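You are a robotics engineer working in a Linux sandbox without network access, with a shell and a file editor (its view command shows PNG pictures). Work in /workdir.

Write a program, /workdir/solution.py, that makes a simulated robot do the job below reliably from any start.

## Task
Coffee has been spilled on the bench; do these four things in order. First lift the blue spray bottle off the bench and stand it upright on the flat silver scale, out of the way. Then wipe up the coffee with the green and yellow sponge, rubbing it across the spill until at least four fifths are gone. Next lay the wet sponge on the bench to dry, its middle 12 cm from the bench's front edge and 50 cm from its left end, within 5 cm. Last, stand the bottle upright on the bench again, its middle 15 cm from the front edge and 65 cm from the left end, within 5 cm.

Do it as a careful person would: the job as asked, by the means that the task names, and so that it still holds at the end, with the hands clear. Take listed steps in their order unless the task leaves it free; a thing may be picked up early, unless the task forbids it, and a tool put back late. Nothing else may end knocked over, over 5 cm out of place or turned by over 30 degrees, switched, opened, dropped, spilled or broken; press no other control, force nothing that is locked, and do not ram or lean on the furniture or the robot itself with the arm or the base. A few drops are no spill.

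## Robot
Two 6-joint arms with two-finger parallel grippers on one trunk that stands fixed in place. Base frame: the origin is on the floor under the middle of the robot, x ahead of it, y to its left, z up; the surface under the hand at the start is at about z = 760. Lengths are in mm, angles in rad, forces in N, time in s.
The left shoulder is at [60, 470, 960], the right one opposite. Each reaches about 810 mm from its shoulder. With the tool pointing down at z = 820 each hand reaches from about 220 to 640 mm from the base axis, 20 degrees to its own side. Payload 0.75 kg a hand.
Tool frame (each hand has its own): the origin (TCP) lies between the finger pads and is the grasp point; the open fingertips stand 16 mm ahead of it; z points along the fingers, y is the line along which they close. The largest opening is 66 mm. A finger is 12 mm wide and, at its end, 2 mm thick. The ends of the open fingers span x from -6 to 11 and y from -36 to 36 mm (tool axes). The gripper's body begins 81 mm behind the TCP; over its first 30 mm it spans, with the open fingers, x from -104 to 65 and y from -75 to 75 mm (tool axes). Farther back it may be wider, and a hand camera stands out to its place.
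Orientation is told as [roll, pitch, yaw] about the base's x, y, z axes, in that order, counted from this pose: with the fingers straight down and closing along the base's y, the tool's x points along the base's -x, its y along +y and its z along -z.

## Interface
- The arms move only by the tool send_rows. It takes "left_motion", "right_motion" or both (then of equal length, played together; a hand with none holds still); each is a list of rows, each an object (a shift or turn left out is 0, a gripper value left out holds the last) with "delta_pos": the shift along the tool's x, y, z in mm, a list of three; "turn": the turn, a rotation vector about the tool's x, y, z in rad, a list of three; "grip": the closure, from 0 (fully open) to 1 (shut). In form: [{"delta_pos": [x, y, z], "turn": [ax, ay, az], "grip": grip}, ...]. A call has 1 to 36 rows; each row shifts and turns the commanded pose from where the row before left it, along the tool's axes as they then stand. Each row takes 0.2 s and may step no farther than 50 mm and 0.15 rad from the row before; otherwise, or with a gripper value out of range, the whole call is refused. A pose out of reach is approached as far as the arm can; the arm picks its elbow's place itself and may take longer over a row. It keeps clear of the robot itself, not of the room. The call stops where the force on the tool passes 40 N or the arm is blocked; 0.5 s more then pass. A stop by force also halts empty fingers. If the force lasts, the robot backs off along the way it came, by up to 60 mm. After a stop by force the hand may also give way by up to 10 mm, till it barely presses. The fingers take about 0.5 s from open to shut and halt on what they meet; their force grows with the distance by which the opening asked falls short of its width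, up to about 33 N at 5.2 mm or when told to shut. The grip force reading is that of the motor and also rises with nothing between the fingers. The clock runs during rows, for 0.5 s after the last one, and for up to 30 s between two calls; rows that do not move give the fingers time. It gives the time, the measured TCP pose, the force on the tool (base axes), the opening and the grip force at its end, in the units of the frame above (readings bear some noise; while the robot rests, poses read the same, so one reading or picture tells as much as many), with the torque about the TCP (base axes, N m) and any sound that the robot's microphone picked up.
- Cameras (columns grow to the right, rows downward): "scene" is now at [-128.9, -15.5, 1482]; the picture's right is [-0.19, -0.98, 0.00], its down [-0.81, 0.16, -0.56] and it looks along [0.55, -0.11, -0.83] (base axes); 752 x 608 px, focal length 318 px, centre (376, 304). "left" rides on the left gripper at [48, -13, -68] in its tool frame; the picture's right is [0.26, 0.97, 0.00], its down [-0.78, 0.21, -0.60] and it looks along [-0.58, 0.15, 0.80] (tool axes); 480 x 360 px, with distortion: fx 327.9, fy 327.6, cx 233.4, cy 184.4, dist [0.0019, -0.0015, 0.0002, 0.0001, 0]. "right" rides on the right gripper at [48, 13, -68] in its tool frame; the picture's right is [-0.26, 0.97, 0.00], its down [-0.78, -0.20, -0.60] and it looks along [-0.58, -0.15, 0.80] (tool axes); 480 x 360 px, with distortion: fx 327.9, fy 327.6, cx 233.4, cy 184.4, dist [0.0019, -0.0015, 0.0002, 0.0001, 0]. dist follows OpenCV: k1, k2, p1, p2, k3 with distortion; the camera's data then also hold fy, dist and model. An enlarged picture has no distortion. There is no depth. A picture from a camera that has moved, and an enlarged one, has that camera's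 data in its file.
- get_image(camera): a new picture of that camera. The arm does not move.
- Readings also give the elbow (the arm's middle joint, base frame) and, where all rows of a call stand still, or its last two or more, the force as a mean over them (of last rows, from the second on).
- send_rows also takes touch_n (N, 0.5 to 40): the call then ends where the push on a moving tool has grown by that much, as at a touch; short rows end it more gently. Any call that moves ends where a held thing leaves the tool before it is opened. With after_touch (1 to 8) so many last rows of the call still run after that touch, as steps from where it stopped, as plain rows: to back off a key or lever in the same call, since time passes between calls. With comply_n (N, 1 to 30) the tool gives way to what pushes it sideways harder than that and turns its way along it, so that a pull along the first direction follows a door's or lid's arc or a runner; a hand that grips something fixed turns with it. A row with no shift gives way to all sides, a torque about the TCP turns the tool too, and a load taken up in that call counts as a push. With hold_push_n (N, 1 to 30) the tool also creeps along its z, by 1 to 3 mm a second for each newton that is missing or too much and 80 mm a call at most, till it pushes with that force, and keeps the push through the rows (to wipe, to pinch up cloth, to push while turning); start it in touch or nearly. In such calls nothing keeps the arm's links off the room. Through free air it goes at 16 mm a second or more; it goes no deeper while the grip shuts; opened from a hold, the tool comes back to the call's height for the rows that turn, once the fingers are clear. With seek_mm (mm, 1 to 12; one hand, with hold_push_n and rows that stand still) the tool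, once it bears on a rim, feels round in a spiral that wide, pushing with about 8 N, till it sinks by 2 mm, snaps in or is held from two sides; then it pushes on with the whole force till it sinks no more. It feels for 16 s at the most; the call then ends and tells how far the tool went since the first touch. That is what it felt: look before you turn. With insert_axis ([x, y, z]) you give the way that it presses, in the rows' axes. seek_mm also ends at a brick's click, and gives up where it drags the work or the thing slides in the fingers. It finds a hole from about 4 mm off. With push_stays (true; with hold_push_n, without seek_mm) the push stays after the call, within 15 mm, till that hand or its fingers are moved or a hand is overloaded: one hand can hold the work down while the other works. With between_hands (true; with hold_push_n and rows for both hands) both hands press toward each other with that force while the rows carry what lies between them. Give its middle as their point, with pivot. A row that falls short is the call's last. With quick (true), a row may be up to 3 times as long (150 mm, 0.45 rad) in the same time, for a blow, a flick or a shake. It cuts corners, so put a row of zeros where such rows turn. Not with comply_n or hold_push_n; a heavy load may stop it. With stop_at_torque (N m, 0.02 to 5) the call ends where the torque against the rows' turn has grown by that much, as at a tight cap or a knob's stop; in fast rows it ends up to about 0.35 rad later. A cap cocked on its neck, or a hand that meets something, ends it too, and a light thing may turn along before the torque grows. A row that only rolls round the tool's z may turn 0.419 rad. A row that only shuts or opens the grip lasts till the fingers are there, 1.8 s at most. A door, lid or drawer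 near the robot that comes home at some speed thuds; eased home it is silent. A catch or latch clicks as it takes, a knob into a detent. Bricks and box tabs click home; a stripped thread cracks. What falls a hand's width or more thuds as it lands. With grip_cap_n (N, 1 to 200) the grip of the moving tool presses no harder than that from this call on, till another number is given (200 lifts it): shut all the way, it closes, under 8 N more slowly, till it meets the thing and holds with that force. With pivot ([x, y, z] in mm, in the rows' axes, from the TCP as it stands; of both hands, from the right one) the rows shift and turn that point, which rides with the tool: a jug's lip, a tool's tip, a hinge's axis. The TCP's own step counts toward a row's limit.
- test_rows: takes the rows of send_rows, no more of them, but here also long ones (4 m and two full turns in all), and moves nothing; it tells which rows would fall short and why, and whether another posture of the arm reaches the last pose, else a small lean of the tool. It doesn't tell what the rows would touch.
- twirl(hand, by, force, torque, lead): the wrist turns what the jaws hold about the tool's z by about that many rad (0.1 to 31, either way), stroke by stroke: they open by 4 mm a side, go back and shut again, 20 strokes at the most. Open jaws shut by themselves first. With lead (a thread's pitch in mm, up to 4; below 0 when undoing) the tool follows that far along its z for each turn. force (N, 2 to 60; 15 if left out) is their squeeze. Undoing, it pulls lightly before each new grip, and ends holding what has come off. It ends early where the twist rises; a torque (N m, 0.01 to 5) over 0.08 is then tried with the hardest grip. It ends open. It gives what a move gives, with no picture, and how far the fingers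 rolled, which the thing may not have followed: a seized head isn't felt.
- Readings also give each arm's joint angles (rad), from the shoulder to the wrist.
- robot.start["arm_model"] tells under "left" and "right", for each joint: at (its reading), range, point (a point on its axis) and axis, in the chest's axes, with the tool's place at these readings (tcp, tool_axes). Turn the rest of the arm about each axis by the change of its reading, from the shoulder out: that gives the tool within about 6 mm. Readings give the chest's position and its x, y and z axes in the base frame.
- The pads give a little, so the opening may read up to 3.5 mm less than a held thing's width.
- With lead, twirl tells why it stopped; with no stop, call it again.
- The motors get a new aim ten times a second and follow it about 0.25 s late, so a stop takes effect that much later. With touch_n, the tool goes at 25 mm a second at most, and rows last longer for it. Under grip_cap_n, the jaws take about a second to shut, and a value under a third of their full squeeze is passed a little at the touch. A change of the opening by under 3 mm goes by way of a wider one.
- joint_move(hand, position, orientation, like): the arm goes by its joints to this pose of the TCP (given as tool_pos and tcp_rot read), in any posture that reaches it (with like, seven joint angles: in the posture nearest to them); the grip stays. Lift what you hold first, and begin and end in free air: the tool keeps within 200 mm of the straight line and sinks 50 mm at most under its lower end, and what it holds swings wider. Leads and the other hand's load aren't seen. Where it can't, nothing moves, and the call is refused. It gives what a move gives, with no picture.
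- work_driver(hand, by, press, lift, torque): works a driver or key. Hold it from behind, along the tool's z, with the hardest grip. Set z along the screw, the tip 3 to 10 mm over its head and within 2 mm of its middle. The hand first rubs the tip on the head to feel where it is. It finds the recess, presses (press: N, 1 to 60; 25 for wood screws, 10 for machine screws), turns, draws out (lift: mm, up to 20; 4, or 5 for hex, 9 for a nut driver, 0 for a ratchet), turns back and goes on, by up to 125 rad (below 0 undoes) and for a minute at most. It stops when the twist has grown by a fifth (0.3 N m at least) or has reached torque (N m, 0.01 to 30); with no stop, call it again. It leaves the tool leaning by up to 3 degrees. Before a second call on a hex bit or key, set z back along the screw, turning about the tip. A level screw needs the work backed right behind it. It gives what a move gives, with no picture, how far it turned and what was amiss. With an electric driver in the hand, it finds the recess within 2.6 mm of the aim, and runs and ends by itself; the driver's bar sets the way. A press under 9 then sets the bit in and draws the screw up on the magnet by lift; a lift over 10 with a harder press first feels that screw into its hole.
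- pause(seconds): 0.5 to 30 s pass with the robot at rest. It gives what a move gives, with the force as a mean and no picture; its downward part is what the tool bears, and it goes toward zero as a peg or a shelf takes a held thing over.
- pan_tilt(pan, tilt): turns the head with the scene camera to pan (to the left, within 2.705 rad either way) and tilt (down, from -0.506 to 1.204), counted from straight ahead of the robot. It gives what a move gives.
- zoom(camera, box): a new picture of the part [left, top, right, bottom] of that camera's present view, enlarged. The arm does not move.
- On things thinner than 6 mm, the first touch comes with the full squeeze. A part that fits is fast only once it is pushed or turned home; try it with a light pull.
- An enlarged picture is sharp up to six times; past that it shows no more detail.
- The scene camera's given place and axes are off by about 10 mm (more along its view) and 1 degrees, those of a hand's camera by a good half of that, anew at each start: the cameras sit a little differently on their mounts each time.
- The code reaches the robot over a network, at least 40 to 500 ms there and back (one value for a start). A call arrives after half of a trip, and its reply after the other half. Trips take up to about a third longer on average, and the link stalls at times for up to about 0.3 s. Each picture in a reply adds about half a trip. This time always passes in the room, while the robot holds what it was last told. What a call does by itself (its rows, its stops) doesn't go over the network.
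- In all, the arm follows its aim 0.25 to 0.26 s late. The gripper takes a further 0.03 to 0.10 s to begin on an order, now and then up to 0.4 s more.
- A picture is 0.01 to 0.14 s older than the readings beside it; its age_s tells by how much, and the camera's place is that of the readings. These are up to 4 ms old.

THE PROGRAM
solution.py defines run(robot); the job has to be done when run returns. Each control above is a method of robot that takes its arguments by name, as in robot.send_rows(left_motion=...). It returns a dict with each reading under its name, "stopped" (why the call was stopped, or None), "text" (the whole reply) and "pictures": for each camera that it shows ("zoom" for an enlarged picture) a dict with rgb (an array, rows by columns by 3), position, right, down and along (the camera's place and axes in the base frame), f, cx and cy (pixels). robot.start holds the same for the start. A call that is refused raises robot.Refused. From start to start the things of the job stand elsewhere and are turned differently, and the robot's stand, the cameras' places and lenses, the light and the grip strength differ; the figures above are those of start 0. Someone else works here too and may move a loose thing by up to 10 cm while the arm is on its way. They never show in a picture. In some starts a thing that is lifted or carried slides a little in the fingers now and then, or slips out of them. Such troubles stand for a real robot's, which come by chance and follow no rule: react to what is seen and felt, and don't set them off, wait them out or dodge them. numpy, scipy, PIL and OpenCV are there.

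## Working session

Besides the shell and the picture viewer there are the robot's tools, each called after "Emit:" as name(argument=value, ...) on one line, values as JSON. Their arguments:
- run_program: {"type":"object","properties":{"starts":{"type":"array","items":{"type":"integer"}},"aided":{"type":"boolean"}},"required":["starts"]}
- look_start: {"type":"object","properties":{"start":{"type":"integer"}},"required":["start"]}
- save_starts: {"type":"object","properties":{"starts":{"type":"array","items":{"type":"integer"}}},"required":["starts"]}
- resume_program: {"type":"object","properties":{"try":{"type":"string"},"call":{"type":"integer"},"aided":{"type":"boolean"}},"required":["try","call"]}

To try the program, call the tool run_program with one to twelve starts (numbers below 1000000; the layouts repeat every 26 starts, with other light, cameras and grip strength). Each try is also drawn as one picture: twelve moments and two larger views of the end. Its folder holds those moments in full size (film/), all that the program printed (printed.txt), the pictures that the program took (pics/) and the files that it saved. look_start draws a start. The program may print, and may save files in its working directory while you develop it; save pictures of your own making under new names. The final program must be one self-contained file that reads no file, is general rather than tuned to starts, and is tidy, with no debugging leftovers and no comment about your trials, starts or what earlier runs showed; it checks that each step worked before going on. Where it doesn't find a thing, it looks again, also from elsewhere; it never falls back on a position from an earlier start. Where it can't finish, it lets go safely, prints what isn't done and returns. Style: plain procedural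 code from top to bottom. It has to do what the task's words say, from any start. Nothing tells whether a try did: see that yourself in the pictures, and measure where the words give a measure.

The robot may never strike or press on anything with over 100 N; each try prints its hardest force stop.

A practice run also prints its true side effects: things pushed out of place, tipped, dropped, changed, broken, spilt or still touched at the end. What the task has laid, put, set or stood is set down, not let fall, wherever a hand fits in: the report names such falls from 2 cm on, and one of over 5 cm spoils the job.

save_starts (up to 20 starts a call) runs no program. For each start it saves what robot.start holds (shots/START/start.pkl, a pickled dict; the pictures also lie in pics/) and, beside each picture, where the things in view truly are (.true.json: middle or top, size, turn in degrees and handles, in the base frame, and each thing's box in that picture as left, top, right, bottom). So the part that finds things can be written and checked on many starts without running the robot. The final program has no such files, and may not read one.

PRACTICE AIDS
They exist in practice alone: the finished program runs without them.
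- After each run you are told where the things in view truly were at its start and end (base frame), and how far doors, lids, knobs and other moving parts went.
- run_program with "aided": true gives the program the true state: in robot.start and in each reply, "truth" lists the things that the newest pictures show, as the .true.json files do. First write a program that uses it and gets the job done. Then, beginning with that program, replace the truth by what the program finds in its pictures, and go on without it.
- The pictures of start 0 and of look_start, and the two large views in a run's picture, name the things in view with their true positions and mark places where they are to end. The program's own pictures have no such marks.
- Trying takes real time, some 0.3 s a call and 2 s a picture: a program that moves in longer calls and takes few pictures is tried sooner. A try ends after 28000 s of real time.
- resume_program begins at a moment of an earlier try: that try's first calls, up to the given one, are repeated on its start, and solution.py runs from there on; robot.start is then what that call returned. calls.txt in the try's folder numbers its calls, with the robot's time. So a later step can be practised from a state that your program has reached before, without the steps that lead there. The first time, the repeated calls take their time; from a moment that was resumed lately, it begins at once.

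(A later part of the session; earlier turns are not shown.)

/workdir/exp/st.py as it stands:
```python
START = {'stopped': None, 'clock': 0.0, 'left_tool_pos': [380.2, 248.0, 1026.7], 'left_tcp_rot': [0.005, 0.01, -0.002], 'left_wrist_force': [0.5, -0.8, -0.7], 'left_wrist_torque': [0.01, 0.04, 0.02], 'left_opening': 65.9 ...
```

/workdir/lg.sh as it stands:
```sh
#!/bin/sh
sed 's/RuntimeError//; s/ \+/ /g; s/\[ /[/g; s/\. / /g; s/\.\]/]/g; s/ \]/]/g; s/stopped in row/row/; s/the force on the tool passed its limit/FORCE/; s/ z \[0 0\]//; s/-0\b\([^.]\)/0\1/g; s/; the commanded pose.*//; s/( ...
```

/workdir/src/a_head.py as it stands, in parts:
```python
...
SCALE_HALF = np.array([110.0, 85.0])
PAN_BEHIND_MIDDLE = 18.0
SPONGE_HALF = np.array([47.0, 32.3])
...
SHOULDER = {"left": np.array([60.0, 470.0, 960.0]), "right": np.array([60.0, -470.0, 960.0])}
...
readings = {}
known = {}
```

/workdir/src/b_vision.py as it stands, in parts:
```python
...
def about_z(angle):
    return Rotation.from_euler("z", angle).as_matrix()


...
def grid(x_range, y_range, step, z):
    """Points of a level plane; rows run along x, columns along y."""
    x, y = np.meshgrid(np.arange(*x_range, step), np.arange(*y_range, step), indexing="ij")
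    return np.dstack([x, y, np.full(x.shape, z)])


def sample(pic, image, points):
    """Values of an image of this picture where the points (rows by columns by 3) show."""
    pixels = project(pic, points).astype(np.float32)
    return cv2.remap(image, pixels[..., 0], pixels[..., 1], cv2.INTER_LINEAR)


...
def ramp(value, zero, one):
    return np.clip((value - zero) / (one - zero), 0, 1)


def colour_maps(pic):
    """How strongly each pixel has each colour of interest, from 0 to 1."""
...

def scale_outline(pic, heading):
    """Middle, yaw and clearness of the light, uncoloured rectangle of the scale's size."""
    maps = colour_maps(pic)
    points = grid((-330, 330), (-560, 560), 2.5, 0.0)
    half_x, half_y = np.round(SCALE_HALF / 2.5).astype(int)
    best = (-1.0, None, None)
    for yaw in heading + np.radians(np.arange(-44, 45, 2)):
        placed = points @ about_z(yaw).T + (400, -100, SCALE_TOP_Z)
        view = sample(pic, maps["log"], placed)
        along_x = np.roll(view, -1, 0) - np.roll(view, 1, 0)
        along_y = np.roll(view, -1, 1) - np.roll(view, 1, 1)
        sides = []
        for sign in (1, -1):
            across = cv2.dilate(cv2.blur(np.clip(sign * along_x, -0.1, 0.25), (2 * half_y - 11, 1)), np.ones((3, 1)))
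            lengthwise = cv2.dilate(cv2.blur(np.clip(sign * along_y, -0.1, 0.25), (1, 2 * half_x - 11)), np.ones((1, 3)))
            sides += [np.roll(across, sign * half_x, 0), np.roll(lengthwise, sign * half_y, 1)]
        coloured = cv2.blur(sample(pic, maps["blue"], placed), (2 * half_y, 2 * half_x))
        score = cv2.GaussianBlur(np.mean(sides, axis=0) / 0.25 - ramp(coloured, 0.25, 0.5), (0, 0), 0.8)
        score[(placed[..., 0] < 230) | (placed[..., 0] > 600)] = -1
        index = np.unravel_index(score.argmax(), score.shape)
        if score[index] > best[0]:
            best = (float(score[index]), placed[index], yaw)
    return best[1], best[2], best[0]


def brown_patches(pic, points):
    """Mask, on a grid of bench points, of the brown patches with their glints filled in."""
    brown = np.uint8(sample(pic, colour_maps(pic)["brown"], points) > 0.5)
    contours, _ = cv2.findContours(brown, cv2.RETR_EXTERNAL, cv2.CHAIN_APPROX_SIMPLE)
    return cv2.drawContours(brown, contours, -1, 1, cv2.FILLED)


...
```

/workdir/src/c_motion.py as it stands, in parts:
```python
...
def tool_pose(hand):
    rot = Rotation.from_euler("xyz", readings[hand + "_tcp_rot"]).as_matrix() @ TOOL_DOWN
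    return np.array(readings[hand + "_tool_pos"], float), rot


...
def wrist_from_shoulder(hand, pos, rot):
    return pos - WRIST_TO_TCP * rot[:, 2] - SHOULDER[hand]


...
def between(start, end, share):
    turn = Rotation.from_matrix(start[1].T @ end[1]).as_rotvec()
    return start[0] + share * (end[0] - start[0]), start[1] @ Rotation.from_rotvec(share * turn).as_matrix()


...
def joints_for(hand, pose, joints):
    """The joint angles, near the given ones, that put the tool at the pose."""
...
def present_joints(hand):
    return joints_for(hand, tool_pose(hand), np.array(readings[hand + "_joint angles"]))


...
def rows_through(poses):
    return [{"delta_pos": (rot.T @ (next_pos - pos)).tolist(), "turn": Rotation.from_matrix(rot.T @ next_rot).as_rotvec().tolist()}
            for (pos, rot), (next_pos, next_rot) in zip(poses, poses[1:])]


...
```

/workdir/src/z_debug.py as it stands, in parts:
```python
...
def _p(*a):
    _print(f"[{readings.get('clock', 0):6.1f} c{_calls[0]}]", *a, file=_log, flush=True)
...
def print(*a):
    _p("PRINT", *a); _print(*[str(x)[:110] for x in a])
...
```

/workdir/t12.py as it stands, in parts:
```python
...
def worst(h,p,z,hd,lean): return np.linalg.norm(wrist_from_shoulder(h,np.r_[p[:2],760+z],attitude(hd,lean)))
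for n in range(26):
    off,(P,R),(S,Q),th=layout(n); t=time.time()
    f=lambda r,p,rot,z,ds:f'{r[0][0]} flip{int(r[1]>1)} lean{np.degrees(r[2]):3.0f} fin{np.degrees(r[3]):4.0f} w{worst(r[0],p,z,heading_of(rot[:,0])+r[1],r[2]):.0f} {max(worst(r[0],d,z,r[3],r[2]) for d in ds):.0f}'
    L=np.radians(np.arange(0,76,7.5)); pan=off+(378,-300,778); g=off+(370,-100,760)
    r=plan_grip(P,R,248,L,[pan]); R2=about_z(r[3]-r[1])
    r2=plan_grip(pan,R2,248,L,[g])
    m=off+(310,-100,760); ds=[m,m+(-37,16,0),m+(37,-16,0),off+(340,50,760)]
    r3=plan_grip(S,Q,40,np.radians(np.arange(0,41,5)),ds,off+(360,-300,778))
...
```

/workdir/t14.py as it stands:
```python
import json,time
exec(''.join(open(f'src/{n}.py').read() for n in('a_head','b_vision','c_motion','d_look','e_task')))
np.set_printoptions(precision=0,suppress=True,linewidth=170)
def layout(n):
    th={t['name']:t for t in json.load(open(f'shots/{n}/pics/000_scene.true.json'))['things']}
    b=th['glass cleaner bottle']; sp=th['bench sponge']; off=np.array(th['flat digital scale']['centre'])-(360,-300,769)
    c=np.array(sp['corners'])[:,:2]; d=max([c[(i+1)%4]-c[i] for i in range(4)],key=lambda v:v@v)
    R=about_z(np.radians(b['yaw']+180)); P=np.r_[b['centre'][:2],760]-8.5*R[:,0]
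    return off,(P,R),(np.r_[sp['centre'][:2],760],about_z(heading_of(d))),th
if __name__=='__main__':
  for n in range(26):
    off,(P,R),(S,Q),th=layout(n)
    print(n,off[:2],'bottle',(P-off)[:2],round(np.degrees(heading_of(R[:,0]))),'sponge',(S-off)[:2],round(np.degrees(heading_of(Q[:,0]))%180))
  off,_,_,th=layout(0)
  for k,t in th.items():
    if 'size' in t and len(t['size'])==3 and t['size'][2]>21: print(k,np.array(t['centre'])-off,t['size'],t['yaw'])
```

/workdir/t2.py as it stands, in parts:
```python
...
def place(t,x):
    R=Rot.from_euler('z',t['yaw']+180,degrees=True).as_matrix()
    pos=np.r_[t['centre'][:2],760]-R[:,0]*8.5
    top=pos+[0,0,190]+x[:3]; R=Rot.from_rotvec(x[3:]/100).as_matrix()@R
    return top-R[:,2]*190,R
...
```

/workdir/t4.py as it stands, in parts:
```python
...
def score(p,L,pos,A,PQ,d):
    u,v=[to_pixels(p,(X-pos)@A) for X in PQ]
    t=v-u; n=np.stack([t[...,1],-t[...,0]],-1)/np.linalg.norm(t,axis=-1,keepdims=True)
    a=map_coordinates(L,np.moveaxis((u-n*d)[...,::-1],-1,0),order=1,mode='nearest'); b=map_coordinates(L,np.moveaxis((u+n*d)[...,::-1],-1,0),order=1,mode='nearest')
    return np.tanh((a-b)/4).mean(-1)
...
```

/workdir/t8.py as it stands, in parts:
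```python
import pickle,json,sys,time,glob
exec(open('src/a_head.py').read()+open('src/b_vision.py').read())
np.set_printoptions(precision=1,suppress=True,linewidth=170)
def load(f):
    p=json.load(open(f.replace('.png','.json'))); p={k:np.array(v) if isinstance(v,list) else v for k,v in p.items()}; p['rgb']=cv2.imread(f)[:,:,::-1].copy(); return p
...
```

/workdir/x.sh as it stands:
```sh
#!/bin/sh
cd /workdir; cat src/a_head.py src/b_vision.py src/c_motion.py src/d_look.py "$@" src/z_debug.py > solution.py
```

```bash
cd /workdir; cat > exp/e6.py <<'E'
def raw(robot, hand, cmd, d, n=2):
    goal = (cmd[0] + np.array(d, float), cmd[1])
    r = robot.send_rows(**{hand + "_motion": rows_through([between(cmd, goal, s) for s in np.linspace(0, 1, n + 1)])})
    readings.update(r); pos, rot = tool_pose(hand)
    q = np.array(readings[hand + "_joint angles"])
    _p(f"d{d} at {pos} lag {goal[0] - pos} dq {np.round((joints_for(hand, goal, q) - present_joints(hand)) * 1000)} r {np.linalg.norm((pos - SHOULDER[hand])[:2]):.0f} w {np.linalg.norm(wrist_from_shoulder(hand, pos, rot)):.0f} F {np.round(r[hand + '_wrist_force'])} {np.linalg.norm(r[hand + '_wrist_force']):.0f} T {np.round(r[hand + '_wrist_torque'], 1)} {(r['stopped'] or '')[:70]}")
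    return (pos, rot) if r["stopped"] else goal
def run(robot):
    readings.update(START)
    known["arms"] = START["arm_model"]
    readings.update(robot.pause(seconds=0.5))
    hand = "right"; cmd = tool_pose(hand)
    for k in range(10): cmd = raw(robot, hand, cmd, (0, 0, 10))
    for leg in range(2):
        for k in range(3): cmd = raw(robot, hand, cmd, (-13, -15, 0), 3)
        for d in (-30, 15, 15, 15): cmd = raw(robot, hand, cmd, (0, 0, d), 3)
E
./x.sh exp/st.py exp/e6.py; grep -n "" runs/014_start18/calls.txt | sed -n '127,131p'
```

```text
127:127 229.4 s send_rows
128:128 230.4 s send_rows
129:129 231.8 s send_rows
130:130 231.8 s zoom
131:131 233.9 s send_rows
```

Emit:
resume_program(try="014_start18", call=129)

```text
start 18: the program ran to its end; ended at 259 s after 25 calls; force stops 6, the hardest at 40 N; side effects: spray is still touched; sponge was laid on the spill, not wiped over it; picture: runs/015_start18/film.png
truly, at the start (base frame, mm): glass cleaner bottle middle [494.0, 76.0, 872.0], turned -96.0 degrees; flat digital scale pan top [428.0, -150.0, 778.0], turned -90.0 degrees; bench sponge middle [505.0, 197.0, 776.0]; bench front top [460.0, -300.0, 760.0], turned -90.0 degrees; glass cleaner bottle trigger middle [497.0, 107.0, 940.0], turned to -0.0 degrees (shut 0.0, open 20.0); flat digital scale middle [410.0, -150.0, 769.0], turned -90.0 degrees; flat digital scale tare button middle [324.0, -205.0, 779.0], slid to -0.0 (shut 0.0, open 2.0); black hex nut middle [570.0, -33.0, 767.0], turned -70.0 degrees; undersize washer middle [569.0, -72.0, 765.0], turned -90.0 degrees; thin hex bolt middle [566.0, 8.0, 768.0], turned -12.0 degrees; blue goods tray middle [590.0, -30.0, 771.0], turned -90.0 degrees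; pen middle [575.0, 150.0, 765.0], turned -94.0 degrees; large washer middle [610.0, -70.0, 765.0], turned -90.0 degrees; ink pad middle [578.0, 360.0, 767.0], turned -90.0 degrees; long hex bolt middle [610.0, 10.0, 769.0], turned 10.0 degrees; count key middle [675.0, 231.0, 804.0], slid to -0.0 (shut 0.0, open 4.0)
truly, at the end (base frame, mm): glass cleaner bottle middle [401.0, -25.0, 890.0], turned -102.0 degrees; flat digital scale pan top [428.0, -150.0, 778.0], turned -90.0 degrees; bench sponge middle [505.0, 197.0, 776.0]; bench front top [460.0, -300.0, 760.0], turned -90.0 degrees; glass cleaner bottle trigger middle [411.0, -1.0, 960.0], turned to -0.0 degrees (shut 0.0, open 20.0); flat digital scale middle [410.0, -150.0, 769.0], turned -90.0 degrees; blue goods tray middle [590.0, -30.0, 771.0], turned -90.0 degrees; flat digital scale tare button middle [324.0, -205.0, 779.0], slid to -0.0 (shut 0.0, open 2.0); pen middle [575.0, 150.0, 765.0], turned -94.0 degrees; clear lot key middle [675.0, 69.0, 804.0], slid to -0.0 (shut 0.0, open 4.0); blue dust cloth middle [400.0, 539.0, 764.0], its own corners [[284.0, 643.0, 764.0], [295.0, 426.0, 763.0], [513.0, 437.0, 767.0], [503.0, 652.0, 765.0]], 100% lying open; add to lot key middle [675.0, 123.0, 804.0], slid to -0.0 (shut 0.0, open 4.0); grey console cable middle [685.0, -85.0, 765.0]; field knob middle [739.0, 78.0, 828.0], turned to -35.0 degrees (shut -35.0, open 35.0); measure key middle [675.0, 177.0, 804.0], slid to -0.0 (shut 0.0, open 4.0); top lamp switch middle [725.0, 142.0, 832.0], turned to 22.0 degrees (shut -22.0, open 22.0)
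truly, parts that move: glass cleaner bottle trigger turns from 0 (shut) to 20 (open) degrees: -0 at the start, -0 to -0 on the way, -0 at the end; flat digital scale tare button slides from 0 (shut) to 2 (open) mm: -0 at the start, -0 to -0 on the way, -0 at the end; count key slides from 0 (shut) to 4 (open) mm: -0 at the start, -0 to -0 on the way, -0 at the end; clear lot key slides from 0 (shut) to 4 (open) mm: -0 at the start, -0 to -0 on the way, -0 at the end; measure key slides from 0 (shut) to 4 (open) mm: -0 at the start, -0 to -0 on the way, -0 at the end; add to lot key slides from 0 (shut) to 4 (open) mm: -0 at the start, -0 to -0 on the way, -0 at the end; main switch turns from -22 (shut) to 22 (open) degrees: 22 at the start, 22 to 22 on the way, 22 at the end; back light switch turns from -22 (shut) to 22 (open) degrees: 22 at the start, 22 to 22 on the way, 22 at the end
```

```bash
cd /workdir; ./lg.sh 015_start18 | sed 's/^\[[^]]*\] //' | cut -c1-150
```

```text
d(0, 0, 10) at [494.6 61.9 966.6] lag [0.1 0.2 11.2] dq [0 -15 0 -5 -12 -2 14] r 687 w 522 F [0 0 -6] 6 T [0.4 -0.1 0.2] 
d(0, 0, 10) at [494.2 61.4 966.9] lag [0.5 0.7 20.9] dq [0 -25 0 -11 -12 1 11] r 686 w 522 F [0 -1 -9] 9 T [0.3 0 0.2] 
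d(0, 0, 10) at [494.7 61.1 967.4] lag [0 1 30.4] dq [1 -39 0 -13 -14 -1 14] r 686 w 523 F [6 4 -13] 15 T [0.3 0 0.2] 
d(0, 0, 10) at [495.2 62 970] lag [-0.5 0.1 37.8] dq [0 -50 0 -12 -13 2 11] r 687 w 525 F [7 6 -20] 22 T [0.3 0.1 0.2] 
d(0, 0, 10) at [495.3 62 970.2] lag [-0.6 0.1 47.6] dq [1 -63 0 -15 -13 0 13] r 687 w 527 F [13 11 -24] 29 T [0.3 0.1 0.3] 
d(0, 0, 10) at [496.1 62.4 972.3] lag [-1.4 -0.3 55.5] dq [1 -74 0 -15 -12 -1 13] r 688 w 529 F [17 14 -27] 35 T [0.2 0.1 0.3] 
d(0, 0, 10) at [497.3 63.6 977.4] lag [-2.6 -1.5 60.4] dq [1 -84 0 -10 -8 1 8] r 690 w 531 F [18 18 -28] 38 T [0.2 0 0] 
d(0, 0, 10) at [497.4 64.2 979.2] lag [-2.7 -2.1 68.6] dq [0 -93 0 -14 -11 0 28] r 690 w 533 F [5 4 0] 6 T [0 -0.1 0.2] row 2 (right hand): the arm wa
d(0, 0, 10) at [497 63.4 976] lag [0.4 0.8 13.2] dq [1 -15 0 -9 -7 -1 6] r 690 w 533 F [-6 -6 -4] 10 T [0.2 0 0] 
d(0, 0, 10) at [496.8 63 974.8] lag [0.6 1.2 24.4] dq [0 -27 0 -16 -9 2 8] r 689 w 534 F [-10 -8 -9] 16 T [0.2 0 -0.1] 
d(-13, -15, 0) at [486 51.7 982.7] lag [-1.6 -2.5 16.5] dq [-2 -31 0 8 -8 5 5] r 674 w 518 F [18 17 -6] 26 T [0 -0.3 -0.2] 
d(-13, -15, 0) at [473.6 36.6 982.7] lag [-2.2 -2.4 16.5] dq [-2 -32 0 9 -5 5 6] r 654 w 499 F [17 17 -6] 25 T [-0.1 -0.3 -0.2] 
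d(-13, -15, 0) at [461 21.7 982.7] lag [-2.6 -2.5 16.5] dq [-2 -34 0 10 -6 5 8] r 634 w 480 F [17 16 -5] 24 T [-0.1 -0.4 -0.2] 
d(0, 0, -30) at [459.5 20.5 982.1] lag [-1.1 -1.3 -12.9] dq [-1 15 0 7 -6 2 -4] r 633 w 475 F [2 2 7] 7 T [-0.5 0 -0.2] 
d(0, 0, 15) at [457.7 19.9 982] lag [0.7 -0.7 2.2] dq [-1 -5 0 -4 -23 -6 31] r 631 w 475 F [2 2 -3] 4 T [0.4 -0.4 0.2] 
d(0, 0, 15) at [457.3 18.5 982] lag [1.1 0.7 17.2] dq [0 -22 0 -14 -22 -3 28] r 630 w 476 F [1 0 -9] 9 T [0.4 -0.2 0.2] 
d(0, 0, 15) at [457.2 17.8 982.1] lag [1.2 1.4 32.1] dq [0 -40 0 -22 -18 -1 16] r 629 w 478 F [-1 -1 -14] 14 T [0.4 0 0.2] 
d(-13, -15, 0) at [446.8 5.4 985.8] lag [-1.4 -1.2 28.4] dq [-1 -46 0 -4 -11 4 13] r 613 w 462 F [17 16 -11] 26 T [-0.2 -0.2 -0.2] 
d(-13, -15, 0) at [434.5 -8.7 988.7] lag [-2.1 -2.1 25.5] dq [-2 -46 0 3 -3 4 3] r 594 w 444 F [17 16 -11] 26 T [-0.1 -0.2 -0.2] 
d(-13, -15, 0) at [419.8 -23.4 991.5] lag [-0.4 -2.4 22.7] dq [-5 -40 0 -3 -15 5 14] r 574 w 424 F [16 15 -11] 24 T [0 -0.2 -0.2] 
d(0, 0, -30) at [419.5 -25.3 987.4] lag [-0.1 -0.5 -3.2] dq [-2 6 0 1 -4 5 3] r 572 w 418 F [2 2 2] 4 T [-0.3 -0.1 -0.1] 
d(0, 0, 15) at [417.9 -25.8 985.2] lag [1.5 0 14] dq [-2 -21 0 -12 -20 -3 22] r 570 w 419 F [-1 -1 -10] 11 T [0.3 -0.2 0.2] 
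d(0, 0, 15) at [418.2 -26.3 986.2] lag [1.2 0.5 28] dq [0 -43 0 -14 -10 -5 7] r 570 w 422 F [1 0 -16] 16 T [0.5 0 0.2] 
d(0, 0, 15) at [418.3 -26.8 1000.4] lag [1.1 1 28.8] dq [0 -40 0 -20 -11 -2 11] r 570 w 425 F [2 1 -16] 16 T [0.3 0.1 0.2] 
```

```bash
cd /workdir; ./lg.sh 014_start5 | awk '/plan_grip/{n++} n==1||n==3' | grep -v "find_\|coffee" | cut -c1-158 | awk '/set_grip -> 2/{p=1} /set_grip -> 6/{p=0} p||/measure|plan/'
```

```text
[14.4 c9] plan_grip -> (right, 0.00, 1.31, 1.99) 
[23.8 c11] measure -> ([429.7 1 759.3], <yaw 120.7 z [0.5 0.2]>) d [-5.5 12 -0.7] in tool [-138.7 8.1 96.7] fit1 q [88 63] err [5.4 9.3 -0.2]
[30.9 c14] measure -> ([423.7 -3.1 762.7], <yaw 120.7 z [2 -1.7]>) d [-6 -4.1 3.4] in tool [-43.6 7.2 78.2] fit2 q [81 48] err [-0.6 5.2 3.5]
[37.7 c17] set_grip -> 24.10 [421.7 -2.9 968.9] 31.8
[37.7 c18] sight_bottle -> ([431.7 -10.7 762.7], <yaw 123.5 z [0 0]>) d [8.1 -7.6 0] fit3 q [65 80] err [7.1 -2.7 3.2]
[41.1 c20] move r at [422.3 -2.5 1008.9] err [0.6 0.4 0.7] rot 0.4 w 560 F [17 10 -11] op 23.8
[41.1 c21] sight_bottle -> ([434.8 0.9 800.8], <yaw 121.7 z [-0.6 -3.3]>) d [2.5 11.2 -1.8] fit4 q [65 83] err [8.1 -1.4 1.5] tilt 2
[46.0 c22] move r at [376.2 -194.9 1015.6] err [-2.6 -0.2 7.4] rot 1.4 w 412 F [14 6 -11] op 23.8
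[46.0 c23] sight_bottle -> ([388.3 -195.4 809.8], <yaw 116.0 z [-0.9 -3]>) d [2 7.4 0.4] fit5 q [76 68] err [9.9 -5.7 2.5] tilt 4
[48.2 c24] move r at [373.2 -202.2 1000.4] err [-3.5 -0.1 8.6] rot 1.0 w 404 F [1 1 0] op 23.8
[49.3 c25] move r at [371.6 -203.4 992.4] err [-1.6 -1.2 -3] rot 0.4 w 401 F [1 0 0] op 23.8
[50.4 c26] move r at [372.6 -203 987.9] err [-0.6 -0.8 0.5] rot 0.7 w 401 F [-10 -4 2] op 23.8
[51.4 c27] move r at [373 -200.7 987.5] err [-0.2 1.5 4.6] rot 0.7 w 401 F [-11 -2 7] op 23.8
[52.5 c28] move r at [372.8 -200.6 987.3] err [-0.4 1.6 4.8] rot 0.7 w 401 F [0 0 12] op 23.8
[52.5 c28] lower_till_borne 
[173.2 c105] plan_grip -> (right, 0.00, 0.79, 1.25) 
[181.9 c107] measure -> ([376.5 -186.4 777.1], <yaw 110.3 z [0.4 -0.2]>) d [-4 14.7 -0.9] in tool [-141.3 0.2 103.8] fit13 q [75 58] err [2.5 9.6 -0.4]
[186.7 c110] measure -> ([373.1 -187.7 777.1], <yaw 110.3 z [0.9 -0.1]>) d [-3.4 -1.3 0] in tool [-32.3 4 75.2] fit14 q [86 62] err [-0.9 8.3 -0.3]
[192.4 c112] set_grip -> 23.80 [372.4 -186.3 980.5] 32.1
[192.4 c113] sight_bottle -> ([381.2 -200.5 777.3], <yaw 112.7 z [0 0]>) d [-3.3 -12.3 0] fit15 q [71 71] err [6.9 -4.7 -0.2]
[195.4 c115] move r at [373.3 -186.7 1004.1] err [0.9 -0.4 -1.1] rot 0.5 w 437 F [3 0 -14] op 23.8
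[195.4 c116] sight_bottle -> ([383.9 -200.6 800], <yaw 112.0 z [-0.4 -0.1]>) d [1.8 0.3 -0.9] fit16 q [72 76] err [8 -6 -2.5] tilt 1
[199.7 c117] move r at [368.5 27.7 1009.4] err [0 1.3 4.2] rot 0.7 w 486 F [-9 -15 -6] op 23.8
[199.7 c118] sight_bottle -> ([384.8 26.5 797], <yaw 71.2 z [-2.3 -1.9]>) d [7.5 13 -9.1] fit17 q [58 84] err [13 0.8 -10.3] tilt 2
[202.4 c119] move r at [360.4 16.6 976.3] err [-0.6 3.2 -4.1] rot 0.4 w 462 F [12 19 -6] op 23.8
[203.4 c120] move r at [360.6 16.9 975.9] err [0.2 0.3 4.6] rot 0.5 w 461 F [-3 -2 -3] op 23.8
[204.5 c121] move r at [360.9 16.6 973.7] err [0.5 0 2.8] rot 0.7 w 459 F [2 3 1] op 23.8
[204.5 c121] lower_till_borne 
```

```bash
cd /workdir; cat > t17.py <<'E'
exec(open('t8.py').read().split("if __name__")[0])
src=open('src/b_vision.py').read()
a=src.index('def scale_outline'); b=src.index('def brown_patches')
exec(src[a:b].replace('def scale_outline(pic, heading)','def so(pic, heading, true, inside)').replace("        index = np.unravel","        score[(np.linalg.norm((placed-true)[...,:2],axis=2)<40)!=inside]=-1\n        index = np.unravel"))
exec(open('t14.py').read().split("def layout")[1].join(["def layout",""]).split("if __name__")[0])
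for run in sys.argv[1:]:
    n=int(run.split('start')[1]); off=layout(n%26)[0]; true=off+(360,-300,778); out=[]
    for f in sorted(glob.glob(f'runs/{run}/pics/*scene.png'))[1::2][:4]:
        p=load(f); a=so(p,0,true,True); b=so(p,0,true,False)
        out.append(f"{f[-13:-10]} {a[2]:.2f} {(a[0]-true)[:2]} other {b[2]:.2f} {b[0][:2].round()}")
    print(run,' | '.join(out))
E
python3 t17.py 014_start0 014_start5 014_start7 014_start18 011_start2 011_start10
```

```text
014_start0 006 0.68 [-2.5 -5. ] other 0.63 [587. 387.] | 008 0.68 [-2.5 -5. ] other 0.63 [587. 387.] | 038 0.64 [-2.5 -5. ] other 0.63 [587. 387.] | 041 0.64 [-2.5 -5. ] other 0.63 [587. 387.]
014_start5 007 0.73 [10.  -2.5] other 0.52 [552. 401.] | 009 0.73 [10.  -2.5] other 0.52 [ 377. -130.] | 043 0.64 [10.  -2.5] other 0.53 [552. 401.] | 057 0.67 [ 7.5 -2.5] other 0.56 [554. 400.]
014_start7 008 0.63 [-5.   7.5] other 0.61 [584. 389.] | 010 0.64 [-5.   7.5] other 0.61 [584. 389.] | 040 0.61 [-5.   7.5] other 0.60 [584. 389.] | 043 0.60 [-5.   7.5] other 0.61 [584. 389.]
014_start18 009 0.81 [-2.5  5. ] other 0.58 [567. 395.] | 011 0.81 [-2.5  5. ] other 0.58 [567. 395.] | 037 0.81 [-2.5  5. ] other 0.59 [567. 395.] | 071 0.81 [-2.5  5. ] other 0.58 [567. 395.]
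011_start2 006 0.85 [-17.5   7.5] other 0.66 [587. 387.] | 008 0.85 [-17.5   7.5] other 0.66 [587. 387.] | 043 0.71 [-17.5   7.5] other 0.66 [587. 387.] | 047 0.71 [-17.5   7.5] other 0.66 [587. 387.]
011_start10 006 0.82 [ 2.5 12.5] other 0.54 [518. 408.] | 008 0.81 [ 2.5 12.5] other 0.54 [518. 408.]
```

```bash
cd /workdir; cat > t18.py <<'E'
exec(open('t8.py').read().split("if __name__")[0])
ims=[]
for f in ('014_start0/pics/006','014_start7/pics/043','011_start2/pics/006','014_start18/pics/009'):
    p=load(f'runs/{f}_scene.png'); pts=grid((190,720),(-460,560),1.5,778)[::-1,::-1]
    ims.append(sample(p,p['rgb'],pts)[...,::-1])
cv2.imwrite('/tmp/s.png',np.vstack([np.hstack(ims[:2]),np.hstack(ims[2:])]))
E
python3 t18.py
```

```text
(no output)
```

View /tmp/s.png

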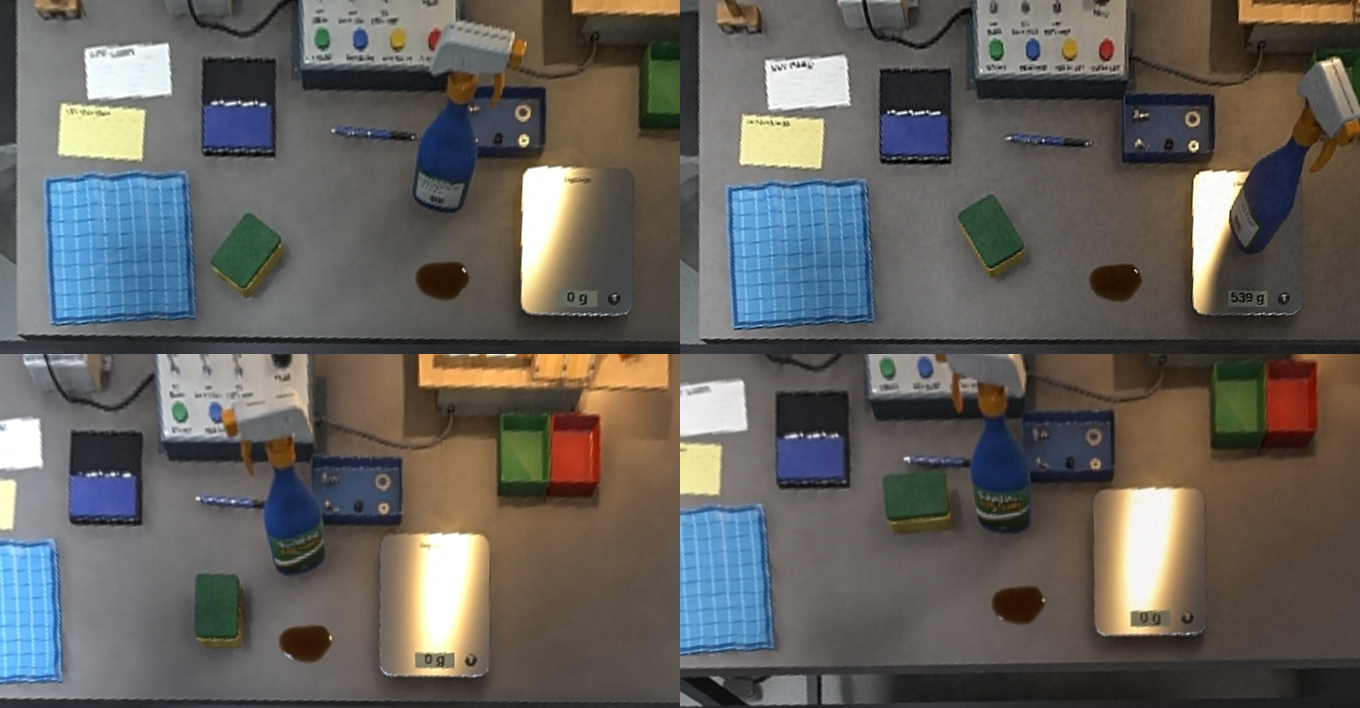

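```bash
cd /workdir; python3 - <<'E'
p='src/b_vision.py'; s=open(p).read()
a=s.index('def scale_outline'); b=s.index('def brown_patches')
s=s[:a]+'''def scale_outline(pic, heading, around, radius):
    """Middle, yaw and clearness of the light, uncoloured rectangle of the scale's size within `radius` of a place."""
    maps = colour_maps(pic)
    points = grid((-radius - 120, radius + 120), (-radius - 100, radius + 100), 2.5, 0.0)
    half_x, half_y = np.round(SCALE_HALF / 2.5).astype(int)
    best = (-1.0, None, None)
    for yaw in heading + np.radians(np.arange(-44, 45, 2)):
        placed = points @ about_z(yaw).T + around
        view = sample(pic, maps["log"], placed)
        along_x = np.roll(view, -1, 0) - np.roll(view, 1, 0)
        along_y = np.roll(view, -1, 1) - np.roll(view, 1, 1)
        sides = []
        for sign in (1, -1):
            across = cv2.dilate(cv2.blur(np.clip(sign * along_x, -0.1, 0.25), (2 * half_y - 11, 1)), np.ones((3, 1)))
            lengthwise = cv2.dilate(cv2.blur(np.clip(sign * along_y, -0.1, 0.25), (1, 2 * half_x - 11)), np.ones((1, 3)))
            sides += [np.roll(across, sign * half_x, 0), np.roll(lengthwise, sign * half_y, 1)]
        coloured = cv2.blur(sample(pic, maps["blue or green"], placed), (2 * half_y, 2 * half_x))
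        score = cv2.GaussianBlur(np.mean(sides, axis=0) / 0.25 - ramp(coloured, 0.25, 0.5), (0, 0), 0.8)
        score[(np.linalg.norm(points, axis=2) > radius) | (placed[..., 0] < 260) | (placed[..., 0] > 560)] = -1
        index = np.unravel_index(score.argmax(), score.shape)
        if score[index] > best[0]:
            best = (float(score[index]), placed[index], yaw)
    return best[1], best[2], best[0]


'''+s[b:]
open(p,'w').write(s)
s=open('t17.py').read()
s=s.replace("'def scale_outline(pic, heading)','def so(pic, heading, true, inside)'","'def scale_outline(pic, heading, around, radius)','def so(pic, heading, true, inside, around=np.array([400,0,778.]), radius=450)'")
s=s.replace("[1::2][:4]","[1::5][:2]")
s+='''
out=[]
for n in range(26):
    true=layout(n)[0]+(360,-300,778); p=load(f'shots/{n}/pics/000_scene.png'); t=time.time(); a=so(p,0,true,True); b=so(p,0,true,False)
    out.append(f"{n}: {a[2]:.2f}/{b[2]:.2f}{b[0][:2].round() if b[2]>a[2]-.15 else ''}")
print(' '.join(out),time.time()-t)
'''
open('t17.py','w').write(s)
E
python3 t17.py 014_start0 014_start5 014_start7 011_start2
```

```text
014_start0 006 0.68 [-2.5 -5. ] other 0.51 [548. 343.] | 040 0.64 [-2.5 -5. ] other 0.51 [548. 343.]
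014_start5 007 0.73 [10.  -2.5] other 0.51 [ 376. -128.] | 050 0.65 [10.  -2.5] other 0.43 [330. -22.]
014_start7 008 0.63 [-5.   7.5] other 0.48 [ 361. -224.] | 042 0.61 [-5.   7.5] other 0.48 [522. 345.]
011_start2 006 0.85 [-17.5   7.5] other 0.55 [310. -92.] | 045 0.71 [-17.5   7.5] other 0.55 [310. -92.]
0: 0.69/0.51 1: 0.71/0.48 2: 0.87/0.58 3: 0.79/0.50 4: 0.80/0.58 5: 0.74/0.49 6: 0.69/0.51 7: 0.69/0.54[ 366. -227.] 8: 0.67/0.49 9: 0.74/0.56 10: 0.81/0.55 11: 0.69/0.56[ 325. -220.] 12: 0.69/0.50 13: 0.81/0.51 14: 0.74/0.52 15: 0.80/0.69[ 440. -178.] 16: 0.79/0.53 17: 0.66/0.49 18: 0.86/0.52 19: 0.92/0.52 20: 0.74/0.57 21: 0.78/0.47 22: 0.72/0.52 23: 0.74/0.55 24: 0.62/0.53[ 393. -143.] 25: 0.85/0.48 5.1514856815338135
```

```bash
cd /workdir; python3 - <<'E'
p='src/b_vision.py'; s=open(p).read()
s=s.replace('''    """Middle, yaw and clearness of the light, uncoloured rectangle of the scale's size within `radius` of a place."""
''','''    """Middle, yaw and clearness of the scale within `radius` of a place.

    It is a light, uncoloured rectangle with dark figures and a dark button near its front.
    """
''')
s=s.replace('''        coloured = cv2.blur(sample(pic, maps["blue or green"]''','''        specks = cv2.morphologyEx(view, cv2.MORPH_BLACKHAT, np.ones((11, 11)))
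        specks = ramp(cv2.blur(np.minimum(specks, 0.5), (7, 5)), 0.05, 0.25)
        marks = np.minimum(*(np.roll(specks, np.round(-mark / 2.5).astype(int), (0, 1)) for mark in SCALE_MARKS))
        coloured = cv2.blur(sample(pic, maps["blue or green"]''')
s=s.replace("np.mean(sides, axis=0) / 0.25 - ramp(coloured, 0.25, 0.5)","np.mean(sides, axis=0) / 0.25 + 0.25 * marks - ramp(coloured, 0.25, 0.5)")
open(p,'w').write(s)
p='src/a_head.py'; s=open(p).read()
s=s.replace("PAN_BEHIND_MIDDLE","SCALE_MARKS = np.array([[-85.0, 0.0], [-85.0, -55.0]])\nPAN_BEHIND_MIDDLE")
open(p,'w').write(s)
E
python3 t17.py 014_start0 014_start5 014_start7 011_start2
```

```text
014_start0 006 0.91 [-2.5 -5. ] other 0.65 [ 320. -305.] | 040 0.88 [-2.5 -5. ] other 0.67 [ 320. -305.]
014_start5 007 0.98 [10.  -2.5] other 0.63 [ 376. -128.] | 050 0.90 [12.5 -2.5] other 0.50 [ 474. -113.]
014_start7 008 0.87 [-5.   7.5] other 0.61 [ 320. -293.] | 042 0.85 [-2.5  7.5] other 0.63 [ 320. -292.]
011_start2 006 1.10 [-17.5   7.5] other 0.75 [312. -92.] | 045 0.94 [-15.    7.5] other 0.70 [310. -92.]
0: 0.93/0.65 1: 0.92/0.68 2: 1.12/0.78 3: 1.04/0.70 4: 1.05/0.70 5: 0.99/0.59 6: 0.93/0.63 7: 0.94/0.61 8: 0.84/0.68 9: 0.99/0.68 10: 1.06/0.63 11: 0.93/0.70 12: 0.94/0.69 13: 1.06/0.55 14: 0.99/0.69 15: 1.04/0.87 16: 1.03/0.76 17: 0.82/0.53 18: 1.11/0.73 19: 1.16/0.67 20: 0.98/0.72 21: 1.02/0.59 22: 0.95/0.59 23: 0.99/0.71 24: 0.86/0.59 25: 1.08/0.56 5.619142293930054
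```

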